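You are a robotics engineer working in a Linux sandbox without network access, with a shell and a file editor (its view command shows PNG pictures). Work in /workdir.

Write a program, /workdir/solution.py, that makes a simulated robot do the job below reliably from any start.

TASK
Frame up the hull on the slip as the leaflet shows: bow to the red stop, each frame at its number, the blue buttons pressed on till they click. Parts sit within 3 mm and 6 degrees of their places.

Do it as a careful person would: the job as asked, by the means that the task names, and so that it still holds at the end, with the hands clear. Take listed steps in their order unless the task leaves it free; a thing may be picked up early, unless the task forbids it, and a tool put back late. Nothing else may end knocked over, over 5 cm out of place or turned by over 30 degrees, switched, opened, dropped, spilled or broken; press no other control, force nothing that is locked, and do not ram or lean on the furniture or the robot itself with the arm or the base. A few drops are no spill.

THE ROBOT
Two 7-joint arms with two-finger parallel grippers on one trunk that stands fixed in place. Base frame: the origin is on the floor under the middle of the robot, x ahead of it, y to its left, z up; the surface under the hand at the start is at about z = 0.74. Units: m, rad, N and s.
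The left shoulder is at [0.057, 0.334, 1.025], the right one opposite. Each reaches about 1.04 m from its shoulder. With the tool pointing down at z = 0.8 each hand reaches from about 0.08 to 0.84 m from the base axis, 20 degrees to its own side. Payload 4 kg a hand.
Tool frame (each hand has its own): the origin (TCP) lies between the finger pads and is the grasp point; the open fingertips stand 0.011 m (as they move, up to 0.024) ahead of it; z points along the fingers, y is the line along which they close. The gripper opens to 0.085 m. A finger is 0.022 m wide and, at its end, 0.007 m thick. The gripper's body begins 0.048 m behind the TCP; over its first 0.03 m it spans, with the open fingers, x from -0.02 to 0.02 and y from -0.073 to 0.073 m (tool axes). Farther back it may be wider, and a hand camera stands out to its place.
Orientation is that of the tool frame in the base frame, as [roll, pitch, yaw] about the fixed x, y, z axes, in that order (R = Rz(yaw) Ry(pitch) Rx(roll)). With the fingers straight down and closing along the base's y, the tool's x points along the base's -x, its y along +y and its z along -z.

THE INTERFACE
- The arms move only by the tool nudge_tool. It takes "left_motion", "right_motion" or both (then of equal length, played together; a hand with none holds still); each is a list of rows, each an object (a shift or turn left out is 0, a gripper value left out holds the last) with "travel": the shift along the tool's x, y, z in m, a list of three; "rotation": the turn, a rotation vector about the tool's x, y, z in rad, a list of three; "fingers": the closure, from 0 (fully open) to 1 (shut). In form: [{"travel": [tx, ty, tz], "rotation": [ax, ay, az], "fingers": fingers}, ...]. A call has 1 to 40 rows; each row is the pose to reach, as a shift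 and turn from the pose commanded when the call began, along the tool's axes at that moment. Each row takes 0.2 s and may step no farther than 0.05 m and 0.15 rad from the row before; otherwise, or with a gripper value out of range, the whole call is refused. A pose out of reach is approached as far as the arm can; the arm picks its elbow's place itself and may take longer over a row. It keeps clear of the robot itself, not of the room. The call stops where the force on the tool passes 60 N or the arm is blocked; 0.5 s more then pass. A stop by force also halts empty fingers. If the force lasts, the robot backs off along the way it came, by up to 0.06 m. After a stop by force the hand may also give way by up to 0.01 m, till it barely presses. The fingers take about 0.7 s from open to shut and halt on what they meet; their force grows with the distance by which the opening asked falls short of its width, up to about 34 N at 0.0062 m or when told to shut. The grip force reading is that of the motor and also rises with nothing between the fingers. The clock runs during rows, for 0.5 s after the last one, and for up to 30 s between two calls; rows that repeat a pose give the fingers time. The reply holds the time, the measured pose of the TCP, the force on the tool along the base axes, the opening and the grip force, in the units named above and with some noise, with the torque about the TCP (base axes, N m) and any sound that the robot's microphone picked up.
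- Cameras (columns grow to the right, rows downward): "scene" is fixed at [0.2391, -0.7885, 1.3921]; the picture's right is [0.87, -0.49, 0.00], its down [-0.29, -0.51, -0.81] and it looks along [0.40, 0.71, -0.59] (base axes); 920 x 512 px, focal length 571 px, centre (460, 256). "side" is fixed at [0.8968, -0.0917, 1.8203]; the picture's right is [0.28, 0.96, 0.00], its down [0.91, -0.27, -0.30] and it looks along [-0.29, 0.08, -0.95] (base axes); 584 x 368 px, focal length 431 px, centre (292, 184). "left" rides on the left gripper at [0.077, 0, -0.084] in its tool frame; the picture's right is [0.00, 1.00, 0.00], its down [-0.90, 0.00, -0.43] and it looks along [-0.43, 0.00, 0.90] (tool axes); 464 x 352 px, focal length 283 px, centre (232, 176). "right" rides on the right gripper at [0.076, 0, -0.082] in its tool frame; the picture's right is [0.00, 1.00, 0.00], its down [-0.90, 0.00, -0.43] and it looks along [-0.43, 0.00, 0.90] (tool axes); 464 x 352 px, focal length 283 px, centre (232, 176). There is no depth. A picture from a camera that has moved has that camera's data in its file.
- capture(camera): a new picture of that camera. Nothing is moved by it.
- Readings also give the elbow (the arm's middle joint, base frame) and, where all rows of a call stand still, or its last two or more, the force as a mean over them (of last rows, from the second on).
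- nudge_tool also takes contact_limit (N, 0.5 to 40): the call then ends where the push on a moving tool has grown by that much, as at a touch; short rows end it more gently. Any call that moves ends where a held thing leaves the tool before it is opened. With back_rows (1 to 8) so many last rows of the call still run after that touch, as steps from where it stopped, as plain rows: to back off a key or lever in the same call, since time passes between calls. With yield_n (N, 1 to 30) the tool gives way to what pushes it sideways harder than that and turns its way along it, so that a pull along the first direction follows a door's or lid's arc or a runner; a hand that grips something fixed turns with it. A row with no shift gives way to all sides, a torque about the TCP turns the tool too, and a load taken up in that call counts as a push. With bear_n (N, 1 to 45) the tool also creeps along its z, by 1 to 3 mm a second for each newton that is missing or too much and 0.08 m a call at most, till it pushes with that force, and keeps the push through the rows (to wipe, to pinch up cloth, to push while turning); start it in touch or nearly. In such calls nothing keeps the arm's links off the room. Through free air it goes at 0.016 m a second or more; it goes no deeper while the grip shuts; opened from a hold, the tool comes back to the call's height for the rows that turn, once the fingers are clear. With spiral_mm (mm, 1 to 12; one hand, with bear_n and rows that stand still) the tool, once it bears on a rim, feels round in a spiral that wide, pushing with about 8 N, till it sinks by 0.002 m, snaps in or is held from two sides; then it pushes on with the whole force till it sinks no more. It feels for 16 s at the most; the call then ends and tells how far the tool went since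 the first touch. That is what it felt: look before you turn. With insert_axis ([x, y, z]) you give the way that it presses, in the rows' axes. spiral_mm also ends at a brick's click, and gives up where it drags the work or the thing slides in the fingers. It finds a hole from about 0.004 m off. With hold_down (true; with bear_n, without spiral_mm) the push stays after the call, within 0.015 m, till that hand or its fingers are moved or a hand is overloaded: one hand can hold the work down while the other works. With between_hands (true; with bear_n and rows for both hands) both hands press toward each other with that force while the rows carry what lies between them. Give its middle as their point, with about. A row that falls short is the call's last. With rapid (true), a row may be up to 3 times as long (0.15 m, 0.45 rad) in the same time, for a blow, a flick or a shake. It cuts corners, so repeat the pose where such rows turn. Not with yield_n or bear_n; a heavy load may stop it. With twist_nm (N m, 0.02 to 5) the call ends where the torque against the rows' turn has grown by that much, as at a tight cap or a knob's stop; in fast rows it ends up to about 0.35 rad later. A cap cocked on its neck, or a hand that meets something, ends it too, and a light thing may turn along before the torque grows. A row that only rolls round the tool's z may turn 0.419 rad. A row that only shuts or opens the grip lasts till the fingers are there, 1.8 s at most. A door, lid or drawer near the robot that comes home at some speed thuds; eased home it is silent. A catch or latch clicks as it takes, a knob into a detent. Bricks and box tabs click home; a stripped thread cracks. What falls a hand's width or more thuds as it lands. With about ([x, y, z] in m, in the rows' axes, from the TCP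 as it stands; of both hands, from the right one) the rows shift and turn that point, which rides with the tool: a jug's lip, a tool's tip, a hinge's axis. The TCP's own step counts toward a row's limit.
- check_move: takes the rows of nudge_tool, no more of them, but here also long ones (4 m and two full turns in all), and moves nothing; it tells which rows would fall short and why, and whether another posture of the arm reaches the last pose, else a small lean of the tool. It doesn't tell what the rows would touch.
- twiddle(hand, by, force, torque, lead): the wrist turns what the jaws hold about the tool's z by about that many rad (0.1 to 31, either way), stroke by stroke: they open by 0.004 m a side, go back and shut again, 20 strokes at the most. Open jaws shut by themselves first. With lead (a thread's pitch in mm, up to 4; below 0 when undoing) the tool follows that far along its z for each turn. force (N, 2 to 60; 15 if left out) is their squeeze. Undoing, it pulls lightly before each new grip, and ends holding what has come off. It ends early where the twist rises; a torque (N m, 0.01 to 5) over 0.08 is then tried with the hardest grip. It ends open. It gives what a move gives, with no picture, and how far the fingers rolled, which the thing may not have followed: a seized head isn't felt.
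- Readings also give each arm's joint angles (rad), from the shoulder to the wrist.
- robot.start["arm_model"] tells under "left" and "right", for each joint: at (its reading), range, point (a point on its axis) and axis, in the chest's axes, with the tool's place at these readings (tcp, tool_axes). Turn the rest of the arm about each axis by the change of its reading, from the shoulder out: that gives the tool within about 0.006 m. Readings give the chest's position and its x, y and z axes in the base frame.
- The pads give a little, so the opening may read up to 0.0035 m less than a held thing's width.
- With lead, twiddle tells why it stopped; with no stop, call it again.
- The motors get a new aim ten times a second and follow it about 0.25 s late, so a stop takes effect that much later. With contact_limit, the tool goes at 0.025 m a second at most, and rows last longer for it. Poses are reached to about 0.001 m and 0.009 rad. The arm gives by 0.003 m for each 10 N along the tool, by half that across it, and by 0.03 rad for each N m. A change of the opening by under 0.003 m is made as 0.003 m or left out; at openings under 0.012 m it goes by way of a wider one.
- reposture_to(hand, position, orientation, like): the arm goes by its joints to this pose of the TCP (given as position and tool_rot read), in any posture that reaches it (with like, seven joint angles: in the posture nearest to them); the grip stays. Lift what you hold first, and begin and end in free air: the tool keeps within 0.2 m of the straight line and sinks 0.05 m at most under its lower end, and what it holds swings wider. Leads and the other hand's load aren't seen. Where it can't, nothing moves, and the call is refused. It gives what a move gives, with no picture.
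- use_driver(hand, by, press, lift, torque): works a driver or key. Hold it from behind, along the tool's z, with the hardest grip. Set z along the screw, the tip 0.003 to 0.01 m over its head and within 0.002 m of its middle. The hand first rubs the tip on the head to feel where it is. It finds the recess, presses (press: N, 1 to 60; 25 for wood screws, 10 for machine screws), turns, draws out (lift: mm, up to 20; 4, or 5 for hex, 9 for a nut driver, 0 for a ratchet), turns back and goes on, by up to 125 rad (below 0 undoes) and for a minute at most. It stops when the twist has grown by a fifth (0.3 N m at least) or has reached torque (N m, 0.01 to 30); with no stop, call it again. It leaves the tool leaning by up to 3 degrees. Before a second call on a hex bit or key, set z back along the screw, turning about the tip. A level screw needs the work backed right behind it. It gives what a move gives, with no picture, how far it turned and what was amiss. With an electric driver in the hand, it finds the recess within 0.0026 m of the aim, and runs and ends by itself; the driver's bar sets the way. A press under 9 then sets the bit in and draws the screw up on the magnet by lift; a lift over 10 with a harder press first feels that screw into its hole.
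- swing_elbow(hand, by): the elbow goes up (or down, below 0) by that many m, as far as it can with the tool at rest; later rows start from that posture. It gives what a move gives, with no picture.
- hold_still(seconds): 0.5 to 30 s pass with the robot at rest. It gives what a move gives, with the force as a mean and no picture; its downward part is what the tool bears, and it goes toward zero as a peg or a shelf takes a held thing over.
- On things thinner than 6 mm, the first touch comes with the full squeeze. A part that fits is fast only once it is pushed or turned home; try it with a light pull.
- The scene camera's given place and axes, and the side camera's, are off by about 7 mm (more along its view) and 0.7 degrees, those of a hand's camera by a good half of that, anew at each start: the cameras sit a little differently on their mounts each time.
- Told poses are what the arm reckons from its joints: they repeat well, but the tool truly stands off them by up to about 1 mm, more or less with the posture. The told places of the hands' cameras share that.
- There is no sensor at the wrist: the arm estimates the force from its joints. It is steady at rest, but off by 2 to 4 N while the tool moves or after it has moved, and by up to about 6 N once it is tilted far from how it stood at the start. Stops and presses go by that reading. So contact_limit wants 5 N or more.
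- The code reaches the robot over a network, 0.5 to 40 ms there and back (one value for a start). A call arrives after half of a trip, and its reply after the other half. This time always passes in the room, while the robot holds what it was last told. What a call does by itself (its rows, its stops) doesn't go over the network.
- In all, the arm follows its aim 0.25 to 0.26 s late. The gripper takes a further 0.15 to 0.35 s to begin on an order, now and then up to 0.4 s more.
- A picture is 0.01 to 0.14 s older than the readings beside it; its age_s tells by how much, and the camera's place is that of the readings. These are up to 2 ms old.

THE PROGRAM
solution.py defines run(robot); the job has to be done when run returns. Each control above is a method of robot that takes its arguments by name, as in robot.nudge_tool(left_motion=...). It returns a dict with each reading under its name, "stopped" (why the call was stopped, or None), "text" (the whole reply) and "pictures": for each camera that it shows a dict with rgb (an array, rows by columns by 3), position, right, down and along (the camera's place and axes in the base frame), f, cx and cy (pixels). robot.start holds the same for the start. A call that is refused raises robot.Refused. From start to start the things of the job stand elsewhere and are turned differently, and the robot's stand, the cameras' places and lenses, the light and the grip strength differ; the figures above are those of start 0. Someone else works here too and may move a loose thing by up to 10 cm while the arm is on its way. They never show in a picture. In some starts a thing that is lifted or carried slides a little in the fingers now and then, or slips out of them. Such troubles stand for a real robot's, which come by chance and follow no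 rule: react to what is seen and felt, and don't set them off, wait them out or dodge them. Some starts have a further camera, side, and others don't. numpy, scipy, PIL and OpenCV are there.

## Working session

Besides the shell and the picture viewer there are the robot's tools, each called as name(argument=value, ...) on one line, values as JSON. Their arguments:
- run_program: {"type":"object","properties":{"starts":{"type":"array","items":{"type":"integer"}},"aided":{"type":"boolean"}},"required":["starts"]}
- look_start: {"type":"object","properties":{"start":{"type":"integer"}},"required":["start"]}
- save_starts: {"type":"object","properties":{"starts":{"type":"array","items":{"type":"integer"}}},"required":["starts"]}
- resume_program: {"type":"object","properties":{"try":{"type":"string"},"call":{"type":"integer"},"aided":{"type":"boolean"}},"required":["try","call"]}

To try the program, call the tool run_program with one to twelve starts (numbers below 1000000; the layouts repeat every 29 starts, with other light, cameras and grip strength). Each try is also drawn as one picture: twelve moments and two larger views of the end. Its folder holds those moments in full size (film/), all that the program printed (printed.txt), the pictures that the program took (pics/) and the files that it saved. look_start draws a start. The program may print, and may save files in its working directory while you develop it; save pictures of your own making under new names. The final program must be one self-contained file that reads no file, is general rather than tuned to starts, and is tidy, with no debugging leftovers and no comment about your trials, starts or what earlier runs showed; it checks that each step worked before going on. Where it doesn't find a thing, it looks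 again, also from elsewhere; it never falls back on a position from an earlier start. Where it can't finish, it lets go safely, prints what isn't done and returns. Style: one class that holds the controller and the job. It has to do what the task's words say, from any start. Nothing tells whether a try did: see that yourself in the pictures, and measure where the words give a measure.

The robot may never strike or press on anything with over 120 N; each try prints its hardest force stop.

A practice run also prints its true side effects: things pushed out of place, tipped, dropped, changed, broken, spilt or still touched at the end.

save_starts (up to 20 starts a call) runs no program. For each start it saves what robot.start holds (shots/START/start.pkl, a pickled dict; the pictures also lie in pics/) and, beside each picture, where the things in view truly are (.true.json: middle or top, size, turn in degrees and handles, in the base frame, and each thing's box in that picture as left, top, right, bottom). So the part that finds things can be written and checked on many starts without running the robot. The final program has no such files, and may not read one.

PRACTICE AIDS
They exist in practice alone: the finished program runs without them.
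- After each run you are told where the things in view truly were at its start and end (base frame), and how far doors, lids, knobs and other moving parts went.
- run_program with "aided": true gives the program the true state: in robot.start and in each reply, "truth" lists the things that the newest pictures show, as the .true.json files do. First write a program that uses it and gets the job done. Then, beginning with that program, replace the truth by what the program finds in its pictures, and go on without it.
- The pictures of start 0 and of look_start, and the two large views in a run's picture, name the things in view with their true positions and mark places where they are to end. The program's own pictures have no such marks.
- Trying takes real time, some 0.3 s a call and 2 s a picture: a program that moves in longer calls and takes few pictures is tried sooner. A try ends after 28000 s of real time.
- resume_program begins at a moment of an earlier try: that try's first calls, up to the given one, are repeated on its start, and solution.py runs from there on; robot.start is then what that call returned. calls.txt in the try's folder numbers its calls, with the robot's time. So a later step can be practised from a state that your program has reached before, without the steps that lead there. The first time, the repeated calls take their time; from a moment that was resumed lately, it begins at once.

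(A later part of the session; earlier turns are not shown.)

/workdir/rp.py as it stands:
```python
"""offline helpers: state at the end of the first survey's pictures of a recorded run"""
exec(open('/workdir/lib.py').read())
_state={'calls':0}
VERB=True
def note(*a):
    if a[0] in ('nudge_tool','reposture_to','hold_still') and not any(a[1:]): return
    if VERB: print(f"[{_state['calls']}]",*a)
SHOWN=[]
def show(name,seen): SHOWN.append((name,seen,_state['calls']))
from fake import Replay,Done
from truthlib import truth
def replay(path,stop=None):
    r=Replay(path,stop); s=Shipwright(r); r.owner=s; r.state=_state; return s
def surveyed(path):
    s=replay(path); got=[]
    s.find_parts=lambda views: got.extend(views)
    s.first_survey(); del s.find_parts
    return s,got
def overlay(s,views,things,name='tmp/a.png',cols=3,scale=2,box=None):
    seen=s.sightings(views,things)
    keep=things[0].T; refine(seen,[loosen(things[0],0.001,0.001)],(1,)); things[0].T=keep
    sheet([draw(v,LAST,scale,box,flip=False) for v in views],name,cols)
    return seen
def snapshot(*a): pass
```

View /workdir/tmp/v1001b.png

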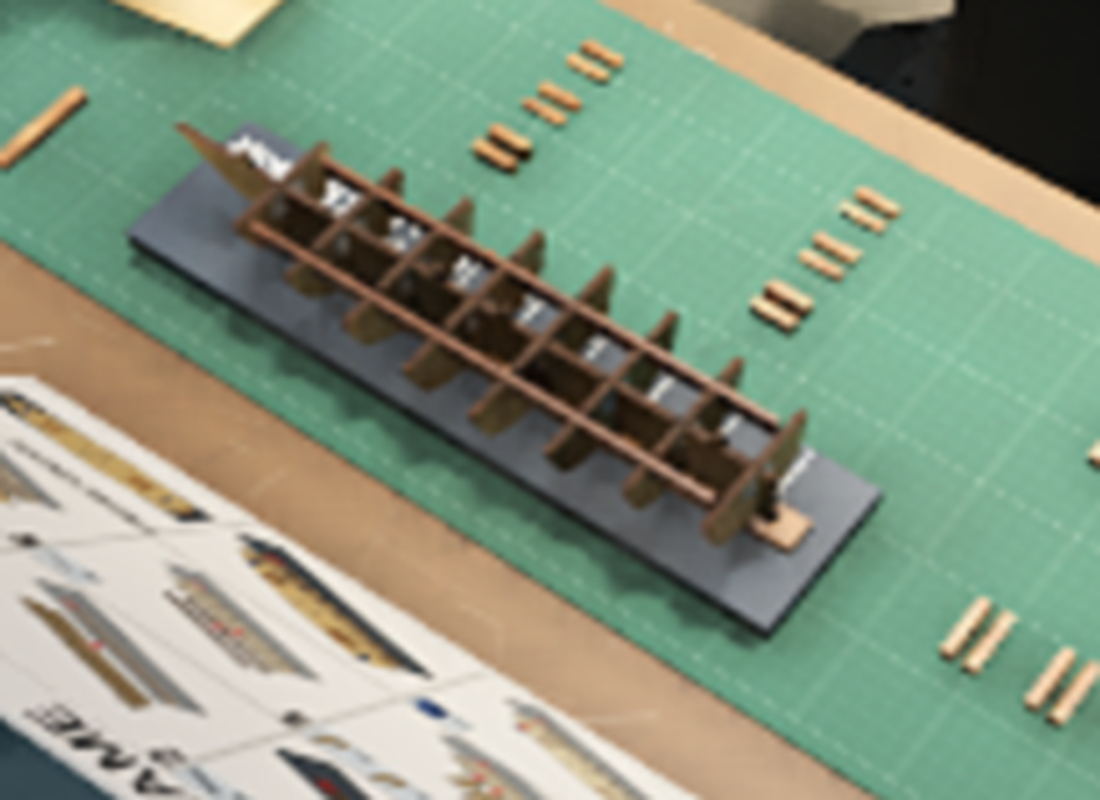

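run_program(starts=[1012,1013,1014,1015,1016,1017,1018,1019,1020,1021,1022,1023])

```text
start 1012: the program ran to its end; ended at 1407 s after 697 calls; force stops 0; side effects: none; picture: runs/027_start1012/film.png
truly, at the start (base frame, m): building slip middle [0.495, -0.017, 0.763], turned 93.0 degrees; keel middle [0.379, -0.038, 0.785], turned -90.0 degrees; hull frame middle [0.353, 0.314, 0.773], turned -90.0 degrees; hull frame middle [0.477, 0.271, 0.773], turned -90.0 degrees; hull frame middle [0.353, 0.228, 0.773], turned -90.0 degrees; hull frame middle [0.477, 0.357, 0.773], turned -90.0 degrees; hull frame middle [0.477, 0.228, 0.773], turned -90.0 degrees; hull frame middle [0.353, 0.271, 0.773], turned -90.0 degrees; hull frame middle [0.477, 0.314, 0.773], turned -90.0 degrees; hull frame middle [0.353, 0.357, 0.773], turned -90.0 degrees; stringer middle [0.303, -0.03, 0.756], turned -90.0 degrees; stringer middle [0.339, -0.03, 0.756], turned -90.0 degrees; aft deck middle [0.373, -0.353, 0.765], turned -90.0 degrees; fore deck middle [0.502, -0.435, 0.761], turned -91.0 degrees; deck button middle [0.257, -0.334, 0.748], turned -86.0 degrees; deck button middle [0.269, -0.463, 0.755], turned 141.0 degrees
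truly, at the end (base frame, m): building slip middle [0.495, -0.017, 0.763], turned 93.0 degrees; keel middle [0.494, -0.009, 0.805], turned 93.0 degrees; hull frame middle [0.504, -0.169, 0.805], turned -87.0 degrees; hull frame middle [0.501, -0.131, 0.805], turned -87.0 degrees; hull frame middle [0.499, -0.093, 0.805], turned -87.0 degrees; hull frame middle [0.497, -0.055, 0.805], turned -87.0 degrees; hull frame middle [0.495, -0.017, 0.805], turned -87.0 degrees; hull frame middle [0.493, 0.02, 0.805], turned -87.0 degrees; hull frame middle [0.49, 0.058, 0.805], turned -87.0 degrees; hull frame middle [0.488, 0.096, 0.805], turned -87.0 degrees; stringer middle [0.472, -0.038, 0.822], turned -87.0 degrees; stringer middle [0.52, -0.035, 0.822], turned -87.0 degrees; aft deck middle [0.5, -0.098, 0.839], turned 93.0 degrees; fore deck middle [0.491, 0.071, 0.839], turned 93.0 degrees; deck button middle [0.503, -0.15, 0.842], turned 2.0 degrees; deck button middle [0.487, 0.115, 0.842], turned 151.0 degrees
fit_in fore deck: it slipped out of the fingers
The hull is framed up.

start 1013: the program ran to its end; ended at 1206 s after 615 calls; force stops 0; side effects: none; picture: runs/027_start1013/film.png
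truly, at the start (base frame, m): building slip middle [0.587, 0.065, 0.763], turned -90.0 degrees; keel middle [0.479, 0.062, 0.785], turned -90.0 degrees; hull frame middle [0.453, 0.414, 0.773], turned -90.0 degrees; hull frame middle [0.577, 0.371, 0.773], turned -90.0 degrees; hull frame middle [0.453, 0.328, 0.773], turned -90.0 degrees; hull frame middle [0.577, 0.457, 0.773], turned -90.0 degrees; hull frame middle [0.577, 0.328, 0.773], turned -90.0 degrees; hull frame middle [0.453, 0.371, 0.773], turned -90.0 degrees; hull frame middle [0.577, 0.414, 0.773], turned -90.0 degrees; hull frame middle [0.453, 0.457, 0.773], turned -90.0 degrees; stringer middle [0.355, 0.023, 0.748], turned -89.0 degrees; stringer middle [0.439, 0.07, 0.756], turned -90.0 degrees; aft deck middle [0.473, -0.253, 0.765], turned -90.0 degrees; fore deck middle [0.636, -0.326, 0.763], turned -170.0 degrees; deck button middle [0.357, -0.179, 0.748], turned -93.0 degrees; deck button middle [0.375, -0.316, 0.755], turned -160.0 degrees
truly, at the end (base frame, m): building slip middle [0.587, 0.065, 0.763], turned -90.0 degrees; keel middle [0.587, 0.057, 0.805], turned -90.0 degrees; hull frame middle [0.587, 0.217, 0.805], turned -90.0 degrees; hull frame middle [0.587, 0.179, 0.805], turned -90.0 degrees; hull frame middle [0.587, 0.141, 0.805], turned -90.0 degrees; hull frame middle [0.587, 0.103, 0.805], turned -90.0 degrees; hull frame middle [0.587, 0.065, 0.805], turned -89.0 degrees; hull frame middle [0.587, 0.027, 0.805], turned -89.0 degrees; hull frame middle [0.587, -0.011, 0.805], turned -90.0 degrees; hull frame middle [0.587, -0.05, 0.805], turned -90.0 degrees; stringer middle [0.563, 0.083, 0.822], turned -90.0 degrees; stringer middle [0.611, 0.084, 0.822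], turned -90.0 degrees; aft deck middle [0.587, 0.146, 0.839], turned -90.0 degrees; fore deck middle [0.586, -0.024, 0.839], turned -90.0 degrees; deck button middle [0.587, 0.198, 0.842], turned -29.0 degrees; deck button middle [0.587, -0.068, 0.842], turned -112.0 degrees
The hull is framed up.

start 1014: the program ran to its end; ended at 1357 s after 567 calls; force stops 0; side effects: none; picture: runs/027_start1014/film.png
truly, at the start (base frame, m): building slip middle [0.672, 0.049, 0.763], turned -83.0 degrees; keel middle [0.529, 0.062, 0.785], turned -90.0 degrees; hull frame middle [0.503, 0.414, 0.773], turned -90.0 degrees; hull frame middle [0.627, 0.371, 0.773], turned -90.0 degrees; hull frame middle [0.503, 0.328, 0.773], turned -90.0 degrees; hull frame middle [0.627, 0.457, 0.773], turned -90.0 degrees; hull frame middle [0.627, 0.328, 0.773], turned -90.0 degrees; hull frame middle [0.503, 0.371, 0.773], turned -90.0 degrees; hull frame middle [0.627, 0.414, 0.773], turned -90.0 degrees; hull frame middle [0.503, 0.457, 0.773], turned -90.0 degrees; stringer middle [0.453, 0.07, 0.756], turned -90.0 degrees; stringer middle [0.489, 0.07, 0.756], turned -90.0 degrees; aft deck middle [0.523, -0.253, 0.765], turned -90.0 degrees; fore deck middle [0.73, -0.289, 0.757], turned -66.0 degrees; deck button middle [0.406, -0.175, 0.747], turned -4.0 degrees; deck button middle [0.445, -0.22, 0.755], turned -27.0 degrees
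truly, at the end (base frame, m): building slip middle [0.672, 0.049, 0.763], turned -83.0 degrees; keel middle [0.649, 0.024, 0.803], turned -83.0 degrees; hull frame middle [0.63, 0.182, 0.801], turned -83.0 degrees; hull frame middle [0.634, 0.145, 0.802], turned -83.0 degrees; hull frame middle [0.638, 0.107, 0.803], turned -83.0 degrees; hull frame middle [0.642, 0.069, 0.805], turned -83.0 degrees; hull frame middle [0.648, 0.032, 0.803], turned -83.0 degrees; hull frame middle [0.653, -0.006, 0.803], turned -83.0 degrees; hull frame middle [0.5, -0.14, 0.773], turned 90.0 degrees; hull frame middle [0.503, 0.457, 0.773], turned -90.0 degrees; stringer middle [0.453, 0.07, 0.756], turned -90.0 degrees; stringer middle [0.489, 0.07, 0.756], turned -90.0 degrees; aft deck middle [0.523, -0.253, 0.765], turned -90.0 degrees; fore deck middle [0.73, -0.289, 0.757], turned -66.0 degrees; deck button middle [0.406, -0.175, 0.747], turned -4.0 degrees; deck button middle [0.445, -0.22, 0.755], turned -27.0 degrees
fit_in frame 3: it slipped out of the fingers
fit_in frame 7: the slip is not where it was
fit_in frame 7: the slip is not where it was
fit_in frame 7: the slip is not where it was
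fit_in frame 7: the slip is not where it was
fit_in frame 7: the slip is not where it was
fit_in frame 7: it slipped out of the fingers
fit_in frame 7: the slip is not where it was
fit_in frame 7: it slipped out of the fingers
fit_in frame 7: the slip is not where it was
fit_in frame 7: the slip is not where it was
fit_in frame 7: the slip is not where it was
fit_in frame 7: the slip is not where it was
fit_in frame 7: the slip is not where it was
fit_in frame 7: the slip is not where it was
Not done: frame 7, frame 8, port stringer, starboard stringer, aft deck, fore deck, aft button, fore button

start 1015: the program ran to its end; ended at 1337 s after 652 calls; force stops 0; side effects: none; picture: runs/027_start1015/film.png
truly, at the start (base frame, m): building slip middle [0.658, 0.063, 0.763], turned -91.0 degrees; keel middle [0.529, 0.012, 0.785], turned -90.0 degrees; hull frame middle [0.503, 0.364, 0.773], turned -90.0 degrees; hull frame middle [0.627, 0.321, 0.773], turned -90.0 degrees; hull frame middle [0.503, 0.278, 0.773], turned -90.0 degrees; hull frame middle [0.627, 0.407, 0.773], turned -90.0 degrees; hull frame middle [0.627, 0.278, 0.773], turned -90.0 degrees; hull frame middle [0.503, 0.321, 0.773], turned -90.0 degrees; hull frame middle [0.627, 0.364, 0.773], turned -90.0 degrees; hull frame middle [0.503, 0.407, 0.773], turned -90.0 degrees; stringer middle [0.453, 0.02, 0.756], turned -90.0 degrees; stringer middle [0.579, 0.018, 0.756], turned 94.0 degrees; aft deck middle [0.523, -0.302, 0.765], turned -90.0 degrees; fore deck middle [0.73, -0.335, 0.759], turned 19.0 degrees; deck button middle [0.407, -0.325, 0.748], turned 89.0 degrees; deck button middle [0.435, -0.393, 0.755], turned 98.0 degrees
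truly, at the end (base frame, m): building slip middle [0.658, 0.063, 0.763], turned -91.0 degrees; keel middle [0.658, 0.056, 0.805], turned -91.0 degrees; hull frame middle [0.661, 0.216, 0.805], turned -91.0 degrees; hull frame middle [0.66, 0.178, 0.805], turned -91.0 degrees; hull frame middle [0.659, 0.14, 0.805], turned -91.0 degrees; hull frame middle [0.659, 0.102, 0.805], turned -91.0 degrees; hull frame middle [0.658, 0.064, 0.805], turned -91.0 degrees; hull frame middle [0.657, 0.026, 0.805], turned -91.0 degrees; hull frame middle [0.657, -0.012, 0.805], turned -91.0 degrees; hull frame middle [0.656, -0.05, 0.805], turned -92.0 degrees; stringer middle [0.682, 0.083, 0.822], turned -91.0 degrees; stringer middle [0.634, 0.081, 0.822], turned 89.0 degrees; aft deck middle [0.658, 0.145, 0.839], turned -91.0 degrees; fore deck middle [0.657, -0.024, 0.839], turned -91.0 degrees; deck button middle [0.66, 0.197, 0.842], turned -165.0 degrees; deck button middle [0.655, -0.069, 0.842], turned 93.0 degrees
The hull is framed up.

start 1016: the program ran to its end; ended at 1210 s after 620 calls; force stops 0; side effects: none; picture: runs/027_start1016/film.png
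truly, at the start (base frame, m): building slip middle [0.484, 0.123, 0.763], turned -90.0 degrees; keel middle [0.376, 0.12, 0.785], turned -90.0 degrees; hull frame middle [0.35, 0.472, 0.773], turned -90.0 degrees; hull frame middle [0.474, 0.429, 0.773], turned -90.0 degrees; hull frame middle [0.35, 0.386, 0.773], turned -90.0 degrees; hull frame middle [0.473, 0.515, 0.773], turned -90.0 degrees; hull frame middle [0.474, 0.386, 0.773], turned -90.0 degrees; hull frame middle [0.35, 0.429, 0.773], turned -90.0 degrees; hull frame middle [0.474, 0.472, 0.773], turned -90.0 degrees; hull frame middle [0.349, 0.515, 0.773], turned -90.0 degrees; stringer middle [0.284, 0.175, 0.756], turned -93.0 degrees; stringer middle [0.336, 0.128, 0.756], turned -90.0 degrees; aft deck middle [0.371, -0.195, 0.765], turned -90.0 degrees; fore deck middle [0.501, -0.2, 0.765], turned -90.0 degrees; deck button middle [0.271, -0.269, 0.755], turned 122.0 degrees; deck button middle [0.335, -0.33, 0.747], turned 68.0 degrees
truly, at the end (base frame, m): building slip middle [0.484, 0.123, 0.763], turned -90.0 degrees; keel middle [0.484, 0.114, 0.805], turned -90.0 degrees; hull frame middle [0.484, 0.274, 0.805], turned -90.0 degrees; hull frame middle [0.484, 0.236, 0.805], turned -91.0 degrees; hull frame middle [0.484, 0.198, 0.805], turned -90.0 degrees; hull frame middle [0.484, 0.161, 0.805], turned -90.0 degrees; hull frame middle [0.484, 0.123, 0.805], turned -90.0 degrees; hull frame middle [0.484, 0.084, 0.805], turned -90.0 degrees; hull frame middle [0.484, 0.046, 0.805], turned -90.0 degrees; hull frame middle [0.485, 0.008, 0.805], turned -90.0 degrees; stringer middle [0.508, 0.141, 0.822], turned -90.0 degrees; stringer middle [0.46, 0.141, 0.822], turned -90.0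 degrees; aft deck middle [0.484, 0.203, 0.839], turned -90.0 degrees; fore deck middle [0.485, 0.034, 0.839], turned -90.0 degrees; deck button middle [0.484, -0.011, 0.842], turned 149.0 degrees; deck button middle [0.484, 0.255, 0.842], turned 146.0 degrees
The hull is framed up.

start 1017: the program did not end by itself; ended at 234 s after 85 calls; force stops 0; side effects: none; picture: runs/027_start1017/film.png
truly, at the start (base frame, m): building slip middle [0.637, 0.065, 0.763], turned -90.0 degrees; keel middle [0.529, 0.062, 0.785], turned -90.0 degrees; hull frame middle [0.503, 0.414, 0.773], turned -90.0 degrees; hull frame middle [0.627, 0.371, 0.773], turned -90.0 degrees; hull frame middle [0.503, 0.328, 0.773], turned -90.0 degrees; hull frame middle [0.627, 0.457, 0.773], turned -90.0 degrees; hull frame middle [0.627, 0.328, 0.773], turned -90.0 degrees; hull frame middle [0.503, 0.371, 0.773], turned -90.0 degrees; hull frame middle [0.627, 0.414, 0.773], turned -90.0 degrees; hull frame middle [0.503, 0.457, 0.773], turned -90.0 degrees; stringer middle [0.428, 0.019, 0.756], turned -81.0 degrees; stringer middle [0.489, 0.07, 0.756], turned -90.0 degrees; aft deck middle [0.523, -0.252, 0.765], turned -90.0 degrees; fore deck middle [0.692, -0.221, 0.764], turned 177.0 degrees; deck button middle [0.441, -0.271, 0.755], turned 105.0 degrees; deck button middle [0.411, -0.373, 0.747], turned -23.0 degrees
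truly, at the end (base frame, m): building slip middle [0.637, 0.065, 0.763], turned -90.0 degrees; keel middle [0.601, 0.056, 0.773], turned -90.0 degrees; hull frame middle [0.503, 0.414, 0.773], turned -90.0 degrees; hull frame middle [0.627, 0.371, 0.773], turned -90.0 degrees; hull frame middle [0.503, 0.328, 0.773], turned -90.0 degrees; hull frame middle [0.627, 0.457, 0.773], turned -90.0 degrees; hull frame middle [0.627, 0.328, 0.773], turned -90.0 degrees; hull frame middle [0.503, 0.371, 0.773], turned -90.0 degrees; hull frame middle [0.627, 0.414, 0.773], turned -90.0 degrees; hull frame middle [0.503, 0.457, 0.773], turned -90.0 degrees; stringer middle [0.428, 0.019, 0.756], turned -81.0 degrees; stringer middle [0.489, 0.07, 0.756], turned -90.0 degrees; aft deck middle [0.523, -0.252, 0.765], turned -90.0 degrees; fore deck middle [0.692, -0.221, 0.764], turned 177.0 degrees; deck button middle [0.441, -0.271, 0.755], turned 105.0 degrees; deck button middle [0.411, -0.373, 0.747], turned -23.0 degrees
fit_in keel: it slipped out of the fingers

start 1018: the program ran to its end; ended at 1310 s after 670 calls; force stops 0; side effects: none; picture: runs/027_start1018/film.png
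truly, at the start (base frame, m): building slip middle [0.487, 0.015, 0.763], turned -90.0 degrees; keel middle [0.379, 0.012, 0.785], turned -90.0 degrees; hull frame middle [0.353, 0.364, 0.773], turned -90.0 degrees; hull frame middle [0.477, 0.321, 0.773], turned -90.0 degrees; hull frame middle [0.353, 0.278, 0.773], turned -90.0 degrees; hull frame middle [0.477, 0.407, 0.773], turned -90.0 degrees; hull frame middle [0.477, 0.278, 0.773], turned -90.0 degrees; hull frame middle [0.353, 0.321, 0.773], turned -90.0 degrees; hull frame middle [0.477, 0.364, 0.773], turned -90.0 degrees; hull frame middle [0.353, 0.407, 0.773], turned -90.0 degrees; stringer middle [0.359, 0.303, 0.756], turned -1.0 degrees; stringer middle [0.339, 0.02, 0.756], turned -90.0 degrees; aft deck middle [0.373, -0.303, 0.765], turned -90.0 degrees; fore deck middle [0.543, -0.336, 0.764], turned -174.0 degrees; deck button middle [0.254, -0.315, 0.747], turned 66.0 degrees; deck button middle [0.289, -0.33, 0.755], turned -90.0 degrees
truly, at the end (base frame, m): building slip middle [0.487, 0.015, 0.763], turned -90.0 degrees; keel middle [0.487, 0.008, 0.805], turned -90.0 degrees; hull frame middle [0.487, 0.167, 0.805], turned -90.0 degrees; hull frame middle [0.487, 0.129, 0.805], turned -91.0 degrees; hull frame middle [0.487, 0.092, 0.805], turned -92.0 degrees; hull frame middle [0.487, 0.053, 0.805], turned -91.0 degrees; hull frame middle [0.487, 0.015, 0.805], turned -91.0 degrees; hull frame middle [0.487, -0.023, 0.805], turned -90.0 degrees; hull frame middle [0.487, -0.061, 0.805], turned -90.0 degrees; hull frame middle [0.487, -0.099, 0.805], turned -90.0 degrees; stringer middle [0.511, 0.034, 0.822], turned -90.0 degrees; stringer middle [0.463, 0.034, 0.822],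 turned -90.0 degrees; aft deck middle [0.488, 0.097, 0.839], turned -90.0 degrees; fore deck middle [0.488, -0.072, 0.839], turned -90.0 degrees; deck button middle [0.487, -0.117, 0.842], turned 72.0 degrees; deck button middle [0.487, 0.149, 0.842], turned 41.0 degrees
The hull is framed up.

start 1019: the program ran to its end; ended at 1531 s after 728 calls; force stops 0; side effects: none; picture: runs/027_start1019/film.png
truly, at the start (base frame, m): building slip middle [0.637, 0.015, 0.763], turned -90.0 degrees; keel middle [0.529, 0.012, 0.785], turned -90.0 degrees; hull frame middle [0.503, 0.364, 0.773], turned -90.0 degrees; hull frame middle [0.627, 0.321, 0.773], turned -90.0 degrees; hull frame middle [0.503, 0.278, 0.773], turned -90.0 degrees; hull frame middle [0.627, 0.407, 0.773], turned -90.0 degrees; hull frame middle [0.627, 0.278, 0.773], turned -90.0 degrees; hull frame middle [0.503, 0.321, 0.773], turned -90.0 degrees; hull frame middle [0.627, 0.364, 0.773], turned -90.0 degrees; hull frame middle [0.503, 0.407, 0.773], turned -90.0 degrees; stringer middle [0.432, 0.076, 0.756], turned 102.0 degrees; stringer middle [0.489, 0.02, 0.756], turned -90.0 degrees; aft deck middle [0.5, -0.339, 0.765], turned 20.0 degrees; fore deck middle [0.703, -0.36, 0.763], turned -170.0 degrees; deck button middle [0.404, -0.193, 0.747], turned 105.0 degrees; deck button middle [0.443, -0.214, 0.755], turned 131.0 degrees
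truly, at the end (base frame, m): building slip middle [0.637, 0.015, 0.763], turned -90.0 degrees; keel middle [0.637, 0.008, 0.805], turned -90.0 degrees; hull frame middle [0.637, 0.167, 0.805], turned -90.0 degrees; hull frame middle [0.637, 0.129, 0.805], turned -90.0 degrees; hull frame middle [0.637, 0.091, 0.805], turned -90.0 degrees; hull frame middle [0.637, 0.053, 0.805], turned -90.0 degrees; hull frame middle [0.637, 0.015, 0.805], turned -91.0 degrees; hull frame middle [0.637, -0.022, 0.805], turned -91.0 degrees; hull frame middle [0.637, -0.06, 0.805], turned -90.0 degrees; hull frame middle [0.637, -0.098, 0.805], turned -90.0 degrees; stringer middle [0.613, 0.034, 0.822], turned 90.0 degrees; stringer middle [0.661, 0.035, 0.822], turned -90.0 degrees; aft deck middle [0.638, 0.097, 0.839], turned -90.0 degrees; fore deck middle [0.636, -0.072, 0.839], turned -90.0 degrees; deck button middle [0.637, 0.149, 0.842], turned 164.0 degrees; deck button middle [0.637, -0.117, 0.842], turned 167.0 degrees
fit_in starboard stringer: it does not go in
fit_in aft deck: it slipped out of the fingers
The hull is framed up.

start 1020: the program ran to its end; ended at 1240 s after 618 calls; force stops 0; side effects: none; picture: runs/027_start1020/film.png
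truly, at the start (base frame, m): building slip middle [0.637, 0.115, 0.763], turned -90.0 degrees; keel middle [0.529, 0.112, 0.785], turned -90.0 degrees; hull frame middle [0.503, 0.464, 0.773], turned -90.0 degrees; hull frame middle [0.627, 0.421, 0.773], turned -90.0 degrees; hull frame middle [0.503, 0.378, 0.773], turned -90.0 degrees; hull frame middle [0.627, 0.507, 0.773], turned -90.0 degrees; hull frame middle [0.627, 0.378, 0.773], turned -90.0 degrees; hull frame middle [0.503, 0.421, 0.773], turned -90.0 degrees; hull frame middle [0.627, 0.464, 0.773], turned -90.0 degrees; hull frame middle [0.503, 0.507, 0.773], turned -90.0 degrees; stringer middle [0.453, 0.12, 0.756], turned -90.0 degrees; stringer middle [0.489, 0.12, 0.756], turned -90.0 degrees; aft deck middle [0.534, -0.222, 0.765], turned 95.0 degrees; fore deck middle [0.705, -0.219, 0.761], turned -57.0 degrees; deck button middle [0.406, -0.228, 0.748], turned 94.0 degrees; deck button middle [0.407, -0.267, 0.748], turned 81.0 degrees
truly, at the end (base frame, m): building slip middle [0.637, 0.115, 0.763], turned -90.0 degrees; keel middle [0.637, 0.108, 0.805], turned -90.0 degrees; hull frame middle [0.637, 0.268, 0.805], turned -90.0 degrees; hull frame middle [0.637, 0.23, 0.805], turned -90.0 degrees; hull frame middle [0.637, 0.192, 0.805], turned -90.0 degrees; hull frame middle [0.637, 0.154, 0.805], turned -90.0 degrees; hull frame middle [0.637, 0.116, 0.805], turned -90.0 degrees; hull frame middle [0.637, 0.078, 0.805], turned -90.0 degrees; hull frame middle [0.637, 0.04, 0.805], turned -89.0 degrees; hull frame middle [0.637, 0.002, 0.805], turned -90.0 degrees; stringer middle [0.661, 0.134, 0.822], turned -90.0 degrees; stringer middle [0.613, 0.135, 0.822], turned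 -90.0 degrees; aft deck middle [0.637, 0.197, 0.839], turned -90.0 degrees; fore deck middle [0.638, 0.027, 0.839], turned -90.0 degrees; deck button middle [0.637, 0.249, 0.842], turned -155.0 degrees; deck button middle [0.637, -0.017, 0.842], turned 109.0 degrees
The hull is framed up.

start 1021: the program ran to its end; ended at 1257 s after 665 calls; force stops 0; side effects: none; picture: runs/027_start1021/film.png
truly, at the start (base frame, m): building slip middle [0.487, -0.035, 0.763], turned -90.0 degrees; keel middle [0.379, -0.038, 0.785], turned -90.0 degrees; hull frame middle [0.353, 0.314, 0.773], turned -90.0 degrees; hull frame middle [0.477, 0.271, 0.773], turned -90.0 degrees; hull frame middle [0.353, 0.228, 0.773], turned -90.0 degrees; hull frame middle [0.477, 0.357, 0.773], turned -90.0 degrees; hull frame middle [0.477, 0.228, 0.773], turned -90.0 degrees; hull frame middle [0.353, 0.271, 0.773], turned -90.0 degrees; hull frame middle [0.477, 0.314, 0.773], turned -90.0 degrees; hull frame middle [0.353, 0.357, 0.773], turned -90.0 degrees; stringer middle [0.278, -0.091, 0.756], turned 94.0 degrees; stringer middle [0.339, -0.03, 0.756], turned -90.0 degrees; aft deck middle [0.373, -0.353, 0.765], turned -90.0 degrees; fore deck middle [0.536, -0.366, 0.765], turned 120.0 degrees; deck button middle [0.273, -0.305, 0.755], turned 86.0 degrees; deck button middle [0.331, -0.474, 0.748], turned -178.0 degrees
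truly, at the end (base frame, m): building slip middle [0.487, -0.035, 0.763], turned -90.0 degrees; keel middle [0.487, -0.043, 0.805], turned -90.0 degrees; hull frame middle [0.487, 0.118, 0.805], turned -90.0 degrees; hull frame middle [0.487, 0.08, 0.805], turned -90.0 degrees; hull frame middle [0.487, 0.042, 0.805], turned -90.0 degrees; hull frame middle [0.487, 0.004, 0.805], turned -90.0 degrees; hull frame middle [0.487, -0.035, 0.805], turned -90.0 degrees; hull frame middle [0.487, -0.072, 0.805], turned -89.0 degrees; hull frame middle [0.487, -0.111, 0.805], turned -90.0 degrees; hull frame middle [0.487, -0.148, 0.805], turned -90.0 degrees; stringer middle [0.463, -0.016, 0.822], turned 90.0 degrees; stringer middle [0.511, -0.015, 0.822], turned -90.0 degrees; aft deck middle [0.486, 0.047, 0.839], turned -90.0 degrees; fore deck middle [0.487, -0.123, 0.839], turned -90.0 degrees; deck button middle [0.487, -0.168, 0.842], turned 117.0 degrees; deck button middle [0.487, 0.098, 0.842], turned -11.0 degrees
fit_in frame 4: it slipped out of the fingers
The hull is framed up.

start 1022: the program ran to its end; ended at 1344 s after 674 calls; force stops 0; side effects: none; picture: runs/027_start1022/film.png
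truly, at the start (base frame, m): building slip middle [0.587, 0.115, 0.763], turned -90.0 degrees; keel middle [0.479, 0.112, 0.785], turned -90.0 degrees; hull frame middle [0.453, 0.464, 0.773], turned -90.0 degrees; hull frame middle [0.577, 0.421, 0.773], turned -90.0 degrees; hull frame middle [0.453, 0.378, 0.773], turned -90.0 degrees; hull frame middle [0.577, 0.507, 0.773], turned -90.0 degrees; hull frame middle [0.577, 0.378, 0.773], turned -90.0 degrees; hull frame middle [0.453, 0.421, 0.773], turned -90.0 degrees; hull frame middle [0.577, 0.464, 0.773], turned -90.0 degrees; hull frame middle [0.453, 0.507, 0.773], turned -90.0 degrees; stringer middle [0.403, 0.03, 0.756], turned 91.0 degrees; stringer middle [0.515, 0.056, 0.756], turned 86.0 degrees; aft deck middle [0.473, -0.203, 0.765], turned -90.0 degrees; fore deck middle [0.66, -0.27, 0.762], turned 6.0 degrees; deck button middle [0.344, -0.176, 0.748], turned -81.0 degrees; deck button middle [0.369, -0.311, 0.755], turned 16.0 degrees
truly, at the end (base frame, m): building slip middle [0.587, 0.115, 0.763], turned -90.0 degrees; keel middle [0.587, 0.107, 0.805], turned -90.0 degrees; hull frame middle [0.587, 0.266, 0.805], turned -90.0 degrees; hull frame middle [0.587, 0.228, 0.805], turned -90.0 degrees; hull frame middle [0.587, 0.19, 0.805], turned -90.0 degrees; hull frame middle [0.587, 0.152, 0.805], turned -90.0 degrees; hull frame middle [0.587, 0.114, 0.805], turned -90.0 degrees; hull frame middle [0.587, 0.076, 0.805], turned -90.0 degrees; hull frame middle [0.587, 0.038, 0.805], turned -90.0 degrees; hull frame middle [0.587, 0.0, 0.805], turned -90.0 degrees; stringer middle [0.611, 0.133, 0.822], turned 90.0 degrees; stringer middle [0.563, 0.134, 0.822], turned 90.0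 degrees; aft deck middle [0.587, 0.196, 0.839], turned -90.0 degrees; fore deck middle [0.588, 0.026, 0.839], turned -90.0 degrees; deck button middle [0.587, -0.018, 0.842], turned 147.0 degrees; deck button middle [0.587, 0.248, 0.842], turned 107.0 degrees
fit_in fore button: it is not where it was
The hull is framed up.

start 1023: the program ran to its end; ended at 1201 s after 636 calls; force stops 0; side effects: none; picture: runs/027_start1023/film.png
truly, at the start (base frame, m): building slip middle [0.487, 0.015, 0.763], turned -90.0 degrees; keel middle [0.379, 0.012, 0.785], turned -90.0 degrees; hull frame middle [0.353, 0.364, 0.773], turned -90.0 degrees; hull frame middle [0.477, 0.321, 0.773], turned -90.0 degrees; hull frame middle [0.353, 0.278, 0.773], turned -90.0 degrees; hull frame middle [0.477, 0.407, 0.773], turned -90.0 degrees; hull frame middle [0.477, 0.278, 0.773], turned -90.0 degrees; hull frame middle [0.353, 0.321, 0.773], turned -90.0 degrees; hull frame middle [0.477, 0.364, 0.773], turned -90.0 degrees; hull frame middle [0.353, 0.407, 0.773], turned -90.0 degrees; stringer middle [0.278, -0.042, 0.756], turned -108.0 degrees; stringer middle [0.339, 0.02, 0.756], turned -90.0 degrees; aft deck middle [0.373, -0.303, 0.765], turned -90.0 degrees; fore deck middle [0.503, -0.307, 0.765], turned -90.0 degrees; deck button middle [0.286, -0.348, 0.755], turned -16.0 degrees; deck button middle [0.281, -0.414, 0.755], turned -41.0 degrees
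truly, at the end (base frame, m): building slip middle [0.487, 0.015, 0.763], turned -90.0 degrees; keel middle [0.487, 0.007, 0.805], turned -90.0 degrees; hull frame middle [0.487, 0.168, 0.805], turned -89.0 degrees; hull frame middle [0.487, 0.129, 0.805], turned -90.0 degrees; hull frame middle [0.487, 0.092, 0.805], turned -90.0 degrees; hull frame middle [0.487, 0.054, 0.805], turned -90.0 degrees; hull frame middle [0.487, 0.016, 0.805], turned -90.0 degrees; hull frame middle [0.487, -0.022, 0.805], turned -90.0 degrees; hull frame middle [0.487, -0.06, 0.805], turned -90.0 degrees; hull frame middle [0.487, -0.098, 0.805], turned -90.0 degrees; stringer middle [0.511, 0.034, 0.822], turned -90.0 degrees; stringer middle [0.463, 0.035, 0.822], turned -90.0 degrees; aft deck middle [0.487, 0.097, 0.839], turned -90.0 degrees; fore deck middle [0.486, -0.073, 0.839], turned -90.0 degrees; deck button middle [0.487, 0.148, 0.842], turned 118.0 degrees; deck button middle [0.487, -0.118, 0.842], turned -43.0 degrees
The hull is framed up.
```

```bash
cd /workdir && cat runs/027_start1017/printed.txt; tail -32 runs/027_start1017/calls.txt; ls runs/027_start1017 runs/027_start1017/pics | tail -30; dmesg 2>/dev/null | tail -5; free -m
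```

```text
fit_in keel: it slipped out of the fingers
54 172.2 s hold_still
55 172.2 s capture
56 174.3 s nudge_tool
57 177.1 s nudge_tool
58 177.1 s capture
59 180.6 s nudge_tool
60 182.1 s nudge_tool
61 183.8 s nudge_tool
62 185.6 s nudge_tool
63 187.2 s reposture_to
64 188.8 s hold_still
65 190.1 s nudge_tool
66 198.5 s reposture_to
67 208.0 s reposture_to
68 209.9 s nudge_tool
69 210.9 s hold_still
70 211.0 s capture
71 214.8 s reposture_to
72 215.8 s hold_still
73 215.9 s capture
74 219.2 s reposture_to
75 220.3 s hold_still
76 220.3 s capture
77 223.6 s reposture_to
78 224.6 s hold_still
79 224.6 s capture
80 228.0 s reposture_to
81 229.0 s hold_still
82 229.1 s capture
83 233.0 s reposture_to
84 234.0 s hold_still
85 234.0 s capture
038_left.json
038_left.png
043_left.json
043_left.png
048_right.json
048_right.png
053_right.json
053_right.png
058_right.json
058_right.png
065_left.json
065_left.png
068_left.json
068_left.png
072_left.json
072_left.png
075_left.json
075_left.png
090_left.json
090_left.png
093_left.json
093_left.png
096_left.json
096_left.png
100_left.json
100_left.png
103_left.json
103_left.png
106_left.json
106_left.png
               total        used        free      shared  buff/cache   available
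Mem:            3984         374        3588          13         261        3610
Swap:              0           0           0
```

View /workdir/runs/027_start1017/film.png

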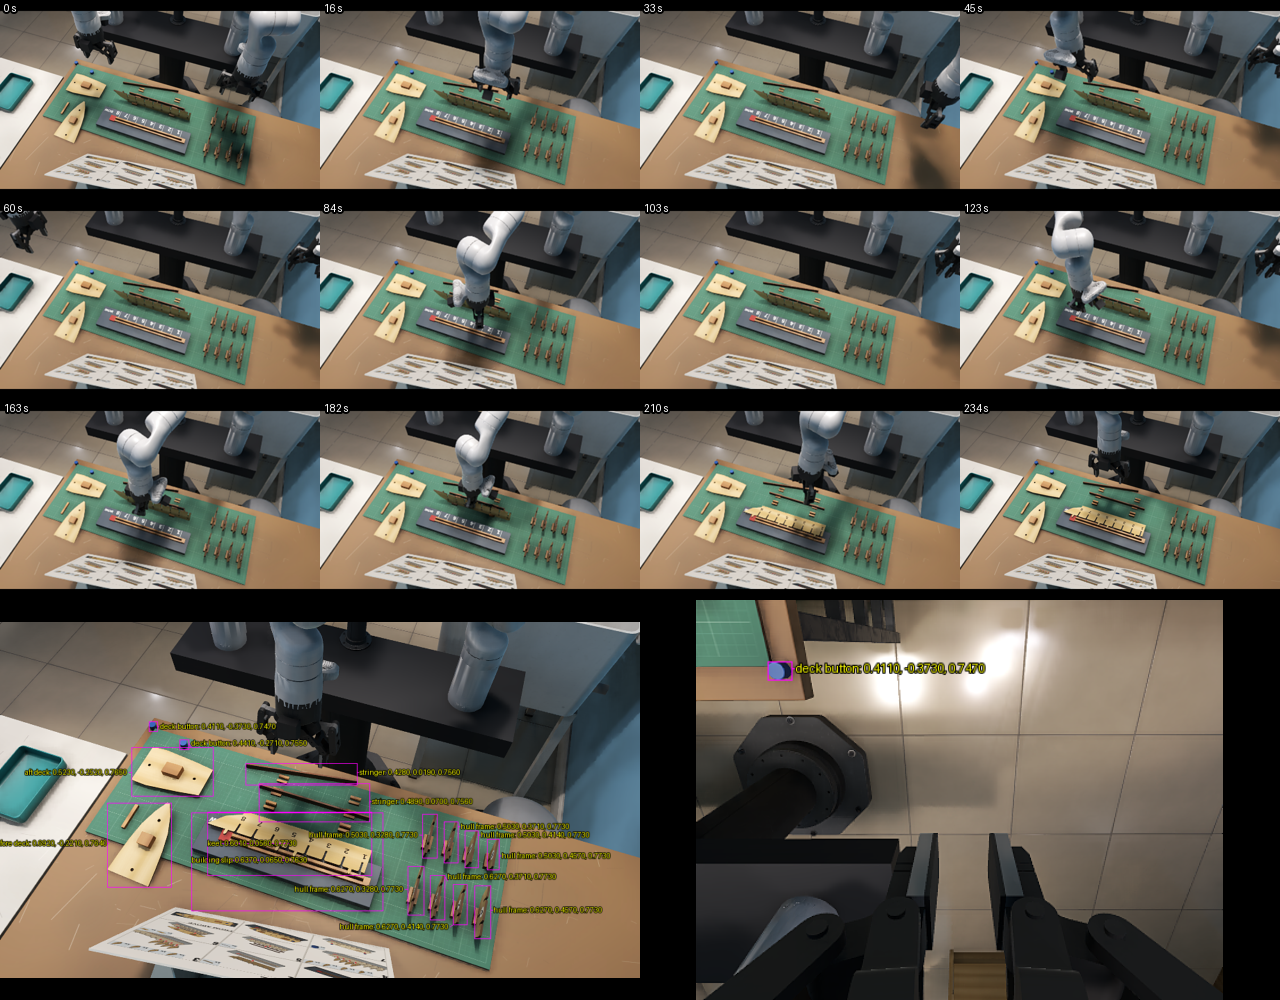

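View /workdir/runs/027_start1014/film.png

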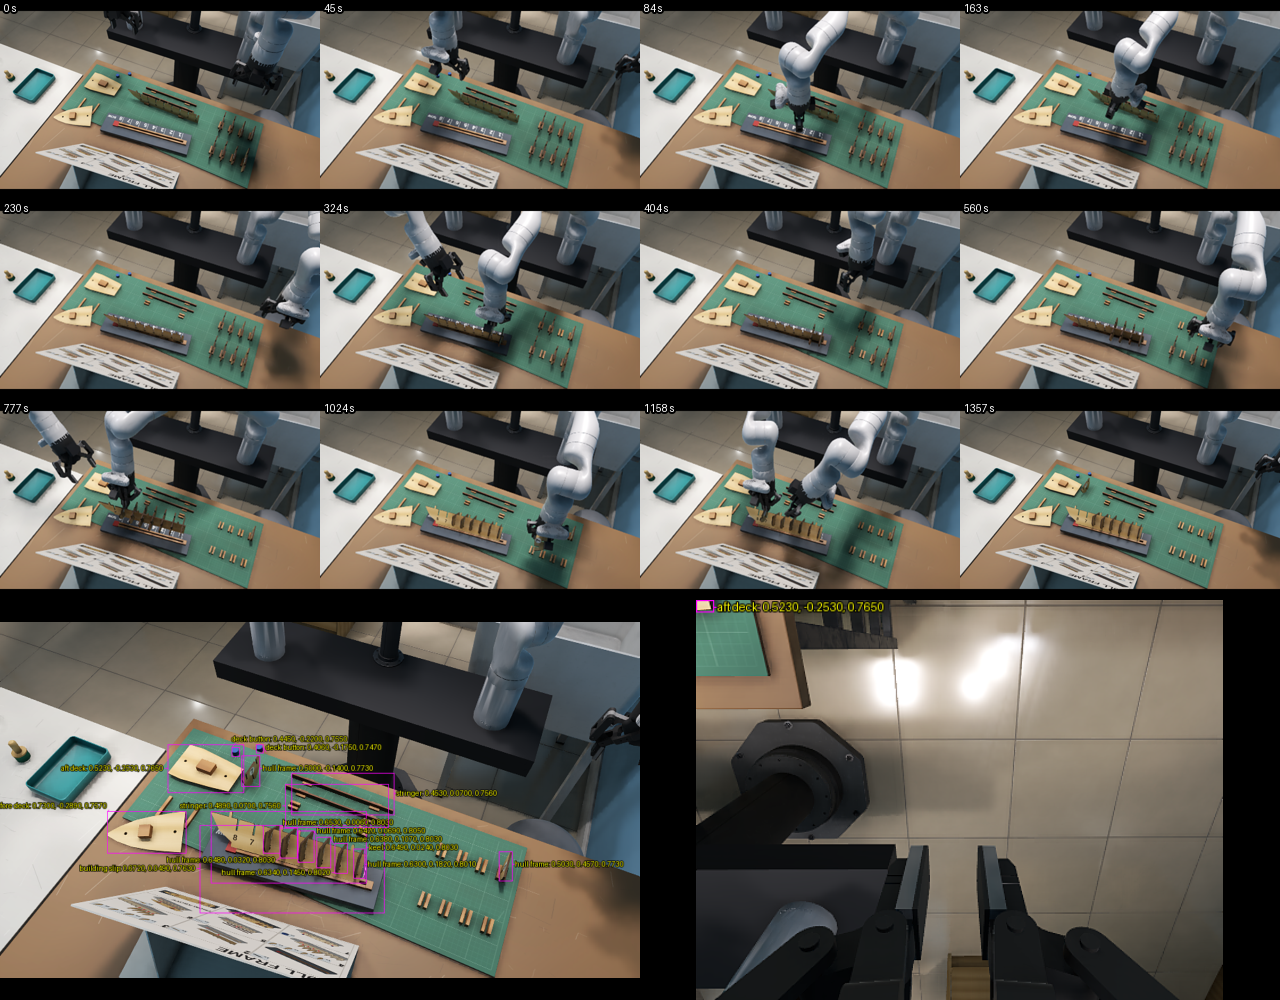

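```bash
cd /workdir && cat snap.py; cat dev_tail.py | head -120; cat runs/027_start1017/pics/106_left.json
```

```text
exec(open('/workdir/rp.py').read())
class R:
    class Refused(Exception): pass
def views_at(s,log,idx):
    out=[]
    for j in idx:
        r=dict(log[j][2]); r['pictures']={c:{**p,'rgb':cv2.imdecode(p['rgb'],1)} for c,p in r['pictures'].items()}
        s.reading=[l[2] for l in log[:j] if 'left_position' in l[2]][-1]
        s.robot.capture=lambda camera,r=r: r
        out.append(s.look(log[j][1]['camera']))
    return out
def load(run,call):
    log=pickle.load(open(f'runs/{run}/rec.pkl','rb')); st=pickle.load(open(f'runs/{run}/snap_{call:04d}.pkl','rb'))
    r=R(); r.start=log[0][2]; s=Shipwright(r)
    for p,(T,h,se,near,tried) in zip(s.parts,st['parts']): p.T,p.holder,p.seated,p.near,p.tried=T,h,se,near,tried
    s.slip.T,s.mat.T,s.bare=st['slip'],st['mat'],st['bare']
    for h,T in st['mounts'].items(): s.mounts[h].T=T; s.mounts[h].expected=T
    s.leaflet.T=st.get('leaflet',s.mat.T@pose((0.232,0.011,-0.008),0.15*Z) if '192' in run else s.mat.T@pose((0.216,-0.009,-0.008),0.15*Z))
    idx=[j for j in range(call+1) if log[j][0]=='capture'][-st['views']:]
    return s,s.parts[st['part']],views_at(s,log,idx),st['spot'],log


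# ---- development only
import pickle as _pickle, time as _time, traceback as _tb
np.set_printoptions(suppress=True, linewidth=220, precision=3)
_state = {'calls': 0}
def note(*a):
    if a[0] in ('nudge_tool', 'reposture_to', 'hold_still') and not any(a[1:]): return
    print(f"[{_state['calls']}]", *a)
def show(name, seen):
    if not name.startswith(('observe', 'seek', 'close', 'examine', 'inspect')): return
    ims = []
    for view in distinct(x.view for x in seen):
        own = [x for x in seen if x.view is view]; last = own[-1]
        c = project(view, apply(chain_pose(last.chain), last.shape.corners)); mid = (c.min(0) + c.max(0)) / 2
        half = float(np.clip(np.ptp(c, axis=0).max() * 0.65, 35, 240)); k = 240 / half
        im = cv2.warpAffine((255 * (view.rgb[..., ::-1] / 255) ** 0.75).astype('u1'), np.array([[k, 0, 240 - k * mid[0]], [0, k, 200 - k * mid[1]]]), (480, 400), flags=cv2.INTER_CUBIC)
        for e in LAST:
            if e.seen.view is view:
                for q, a in zip((edge_geometry(e.seen, e.index, [])[0] - mid) * k + (240, 200), e.agree):
                    cv2.circle(im, (int(q[0] * 16), int(q[1] * 16)), 18, (0, 255, 255) if a > 0.35 else (255, 0, 255) if a > 0.12 else (0, 0, 255), -1, cv2.LINE_AA, 4)
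        cv2.putText(im, f"{_state['calls']} {name} {support([last]):.2f}", (4, 16), 0, 0.5, (255, 255, 255), 1)
        ims.append(im)
    cv2.imwrite(f"fit_{_state['calls']:04d}_{name.split()[0]}.jpg", np.hstack(ims))
class Recorder:
    def __init__(self, robot):
        self._r = robot; self.start = robot.start; self.Refused = robot.Refused; self.log = [('start', {}, robot.start)]
    def __getattr__(self, name):
        f = getattr(self._r, name)
        def call(**kw):
            _state['calls'] += 1
            try: r = f(**kw)
            except self._r.Refused as e:
                self.log.append((name, kw, {'refused': str(e)})); raise
            k = dict(r)
            if k.get('pictures'): k['pictures'] = {c: {**p, 'rgb': cv2.imencode('.png', np.asarray(p['rgb']))[1]} for c, p in k['pictures'].items()}
            self.log.append((name, kw, k)); return r
        return call
DROPS = 0
class Clumsy(Shipwright):
    def __init__(self, robot):
        super().__init__(robot); self.random = np.random.default_rng(int(np.asarray(robot.start['pictures']['left']['rgb']).sum())); self.dropped = set()
    def seat(self, part):
        if part.name in self.dropped or self.random.random() > DROPS * (1 if part.kind == "frame" else 0.6):
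            self.dropped.add(part.name); return super().seat(part)
        self.dropped.add(part.name); hand, u, f = part.holder, self.random.random() ** (1.7 if part.kind == "frame" else 1), self.random.random()
        tool = self.tool(hand); up = self.aloft(tool, self.carried(hand, tool))
        if u < 0.3: way = between(tool, raised(tool, f * (up - tool)[2, 3] + 0.05), 0.025); way += [way[-1]] * 2
        elif u < 0.8:
            self.rise(hand); shift = (apply(self.goal(part), part.shape.middle) - self.middle(part)) * (1, 1, 0)
            way = between(self.tool(hand), pose(shift * f + 0.03 * unit(shift)) @ self.tool(hand), 0.025); way = [self.tool(hand)] * 2 + way
        else:
            grasp = Record(**{**vars(part.grasp), "T": inverse(part.T)}); puts = sorted(self.holds(part, self.goal(part), [grasp], [hand]), key=lambda put: put.cost)
            if not puts: return super().seat(part)
            self.travel(hand, self.aloft(puts[0].tool, self.carried(hand, puts[0].tool)))
            self.move(hand, pose((*self.random.normal(size=2) * 0.002, 0)) @ raised(puts[0].tool, part.depth + HOVER + 0.04 * f), guard=8); way = [self.tool(hand)] * 3
        steps = [offset(self.tool(hand), w) for w in way]
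        rows = [{"travel": list(s[:3]), "rotation": list(s[3:])} for s in steps]; rows[max(len(rows) - 4, 0)]['fingers'] = float(1 - min(self.gap(hand) + 0.015, OPEN) / OPEN)
        self.reading = self.robot.nudge_tool(**{hand + '_motion': rows}); note('DROP', part.name, f'{u:.2f} {f:.2f}', self.middle(part), self.reading.get('heard'))
        self.lose(part, 'dropped on purpose')
    def fit_in(self, part):
        super().fit_in(part)
        if part.name == "frame 8" and part.seated and "unseat" not in self.dropped:
            self.dropped.add("unseat"); frame = self.parts[self.random.integers(1, 9)]; keep = frame.T
            hold = next(h for h in sorted(self.holds(frame, self.where(frame)), key=lambda h: h.cost) if self.has_room(frame, h, h.grasp.opening))
            self.park(other(hold.hand)); self.travel(hold.hand, self.aloft(hold.tool, hand_bodies(hold.tool, 0))); self.fingers(hold.hand, hold.grasp.opening)
            self.settle(hold.hand, raised(hold.tool, 0.025)); self.move(hold.hand, hold.tool, guard=7, step=4 * MM); self.fingers(hold.hand, 0)
            self.move(hold.hand, raised(self.tool(hold.hand), 0.028), step=4 * MM)
            self.move(hold.hand, pose(self.slip.T[:3, 0] * 0.006 * (1 if frame.name != "frame 8" else -1)) @ self.tool(hold.hand), step=2 * MM)
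            self.fingers(hold.hand, hold.grasp.opening); self.rise(hold.hand); note('UNSEAT', frame.name)
def run(robot):
    global TRIES
    if DROPS: TRIES = 7
    r = Recorder(robot); t = _time.process_time(); s = (Clumsy if DROPS else Shipwright)(r)
    try: s.build()
    except Exception: print(_tb.format_exc())
    finally: _pickle.dump(r.log, open('rec.pkl', 'wb'))
    print('cpu', round(_time.process_time() - t), 'calls', _state['calls'], 'left', [p.name for p in s.parts if not p.seated]); print(' ' * 2450 + 'END')
def snapshot(s, part, views, spot):
    state = dict(parts=[(p.T, p.holder, p.seated, p.near, p.tried) for p in s.parts], slip=s.slip.T, leaflet=s.leaflet.T, mat=s.mat.T, bare=s.bare, mounts={h: m.T for h, m in s.mounts.items()},
                 part=s.parts.index(part), spot=spot, call=_state['calls'], views=len(views))
    _pickle.dump(state, open(f"snap_{_state['calls']:04d}.pkl", 'wb'))
{"position": [0.4327, 0.055, 1.0358], "right": [-0.0004, 1.0, -0.0026], "down": [0.8467, 0.0017, 0.532], "along": [0.5321, -0.002, -0.8467], "f": 282.6, "cx": 232.0, "cy": 176.0, "age_s": 0.028}
```

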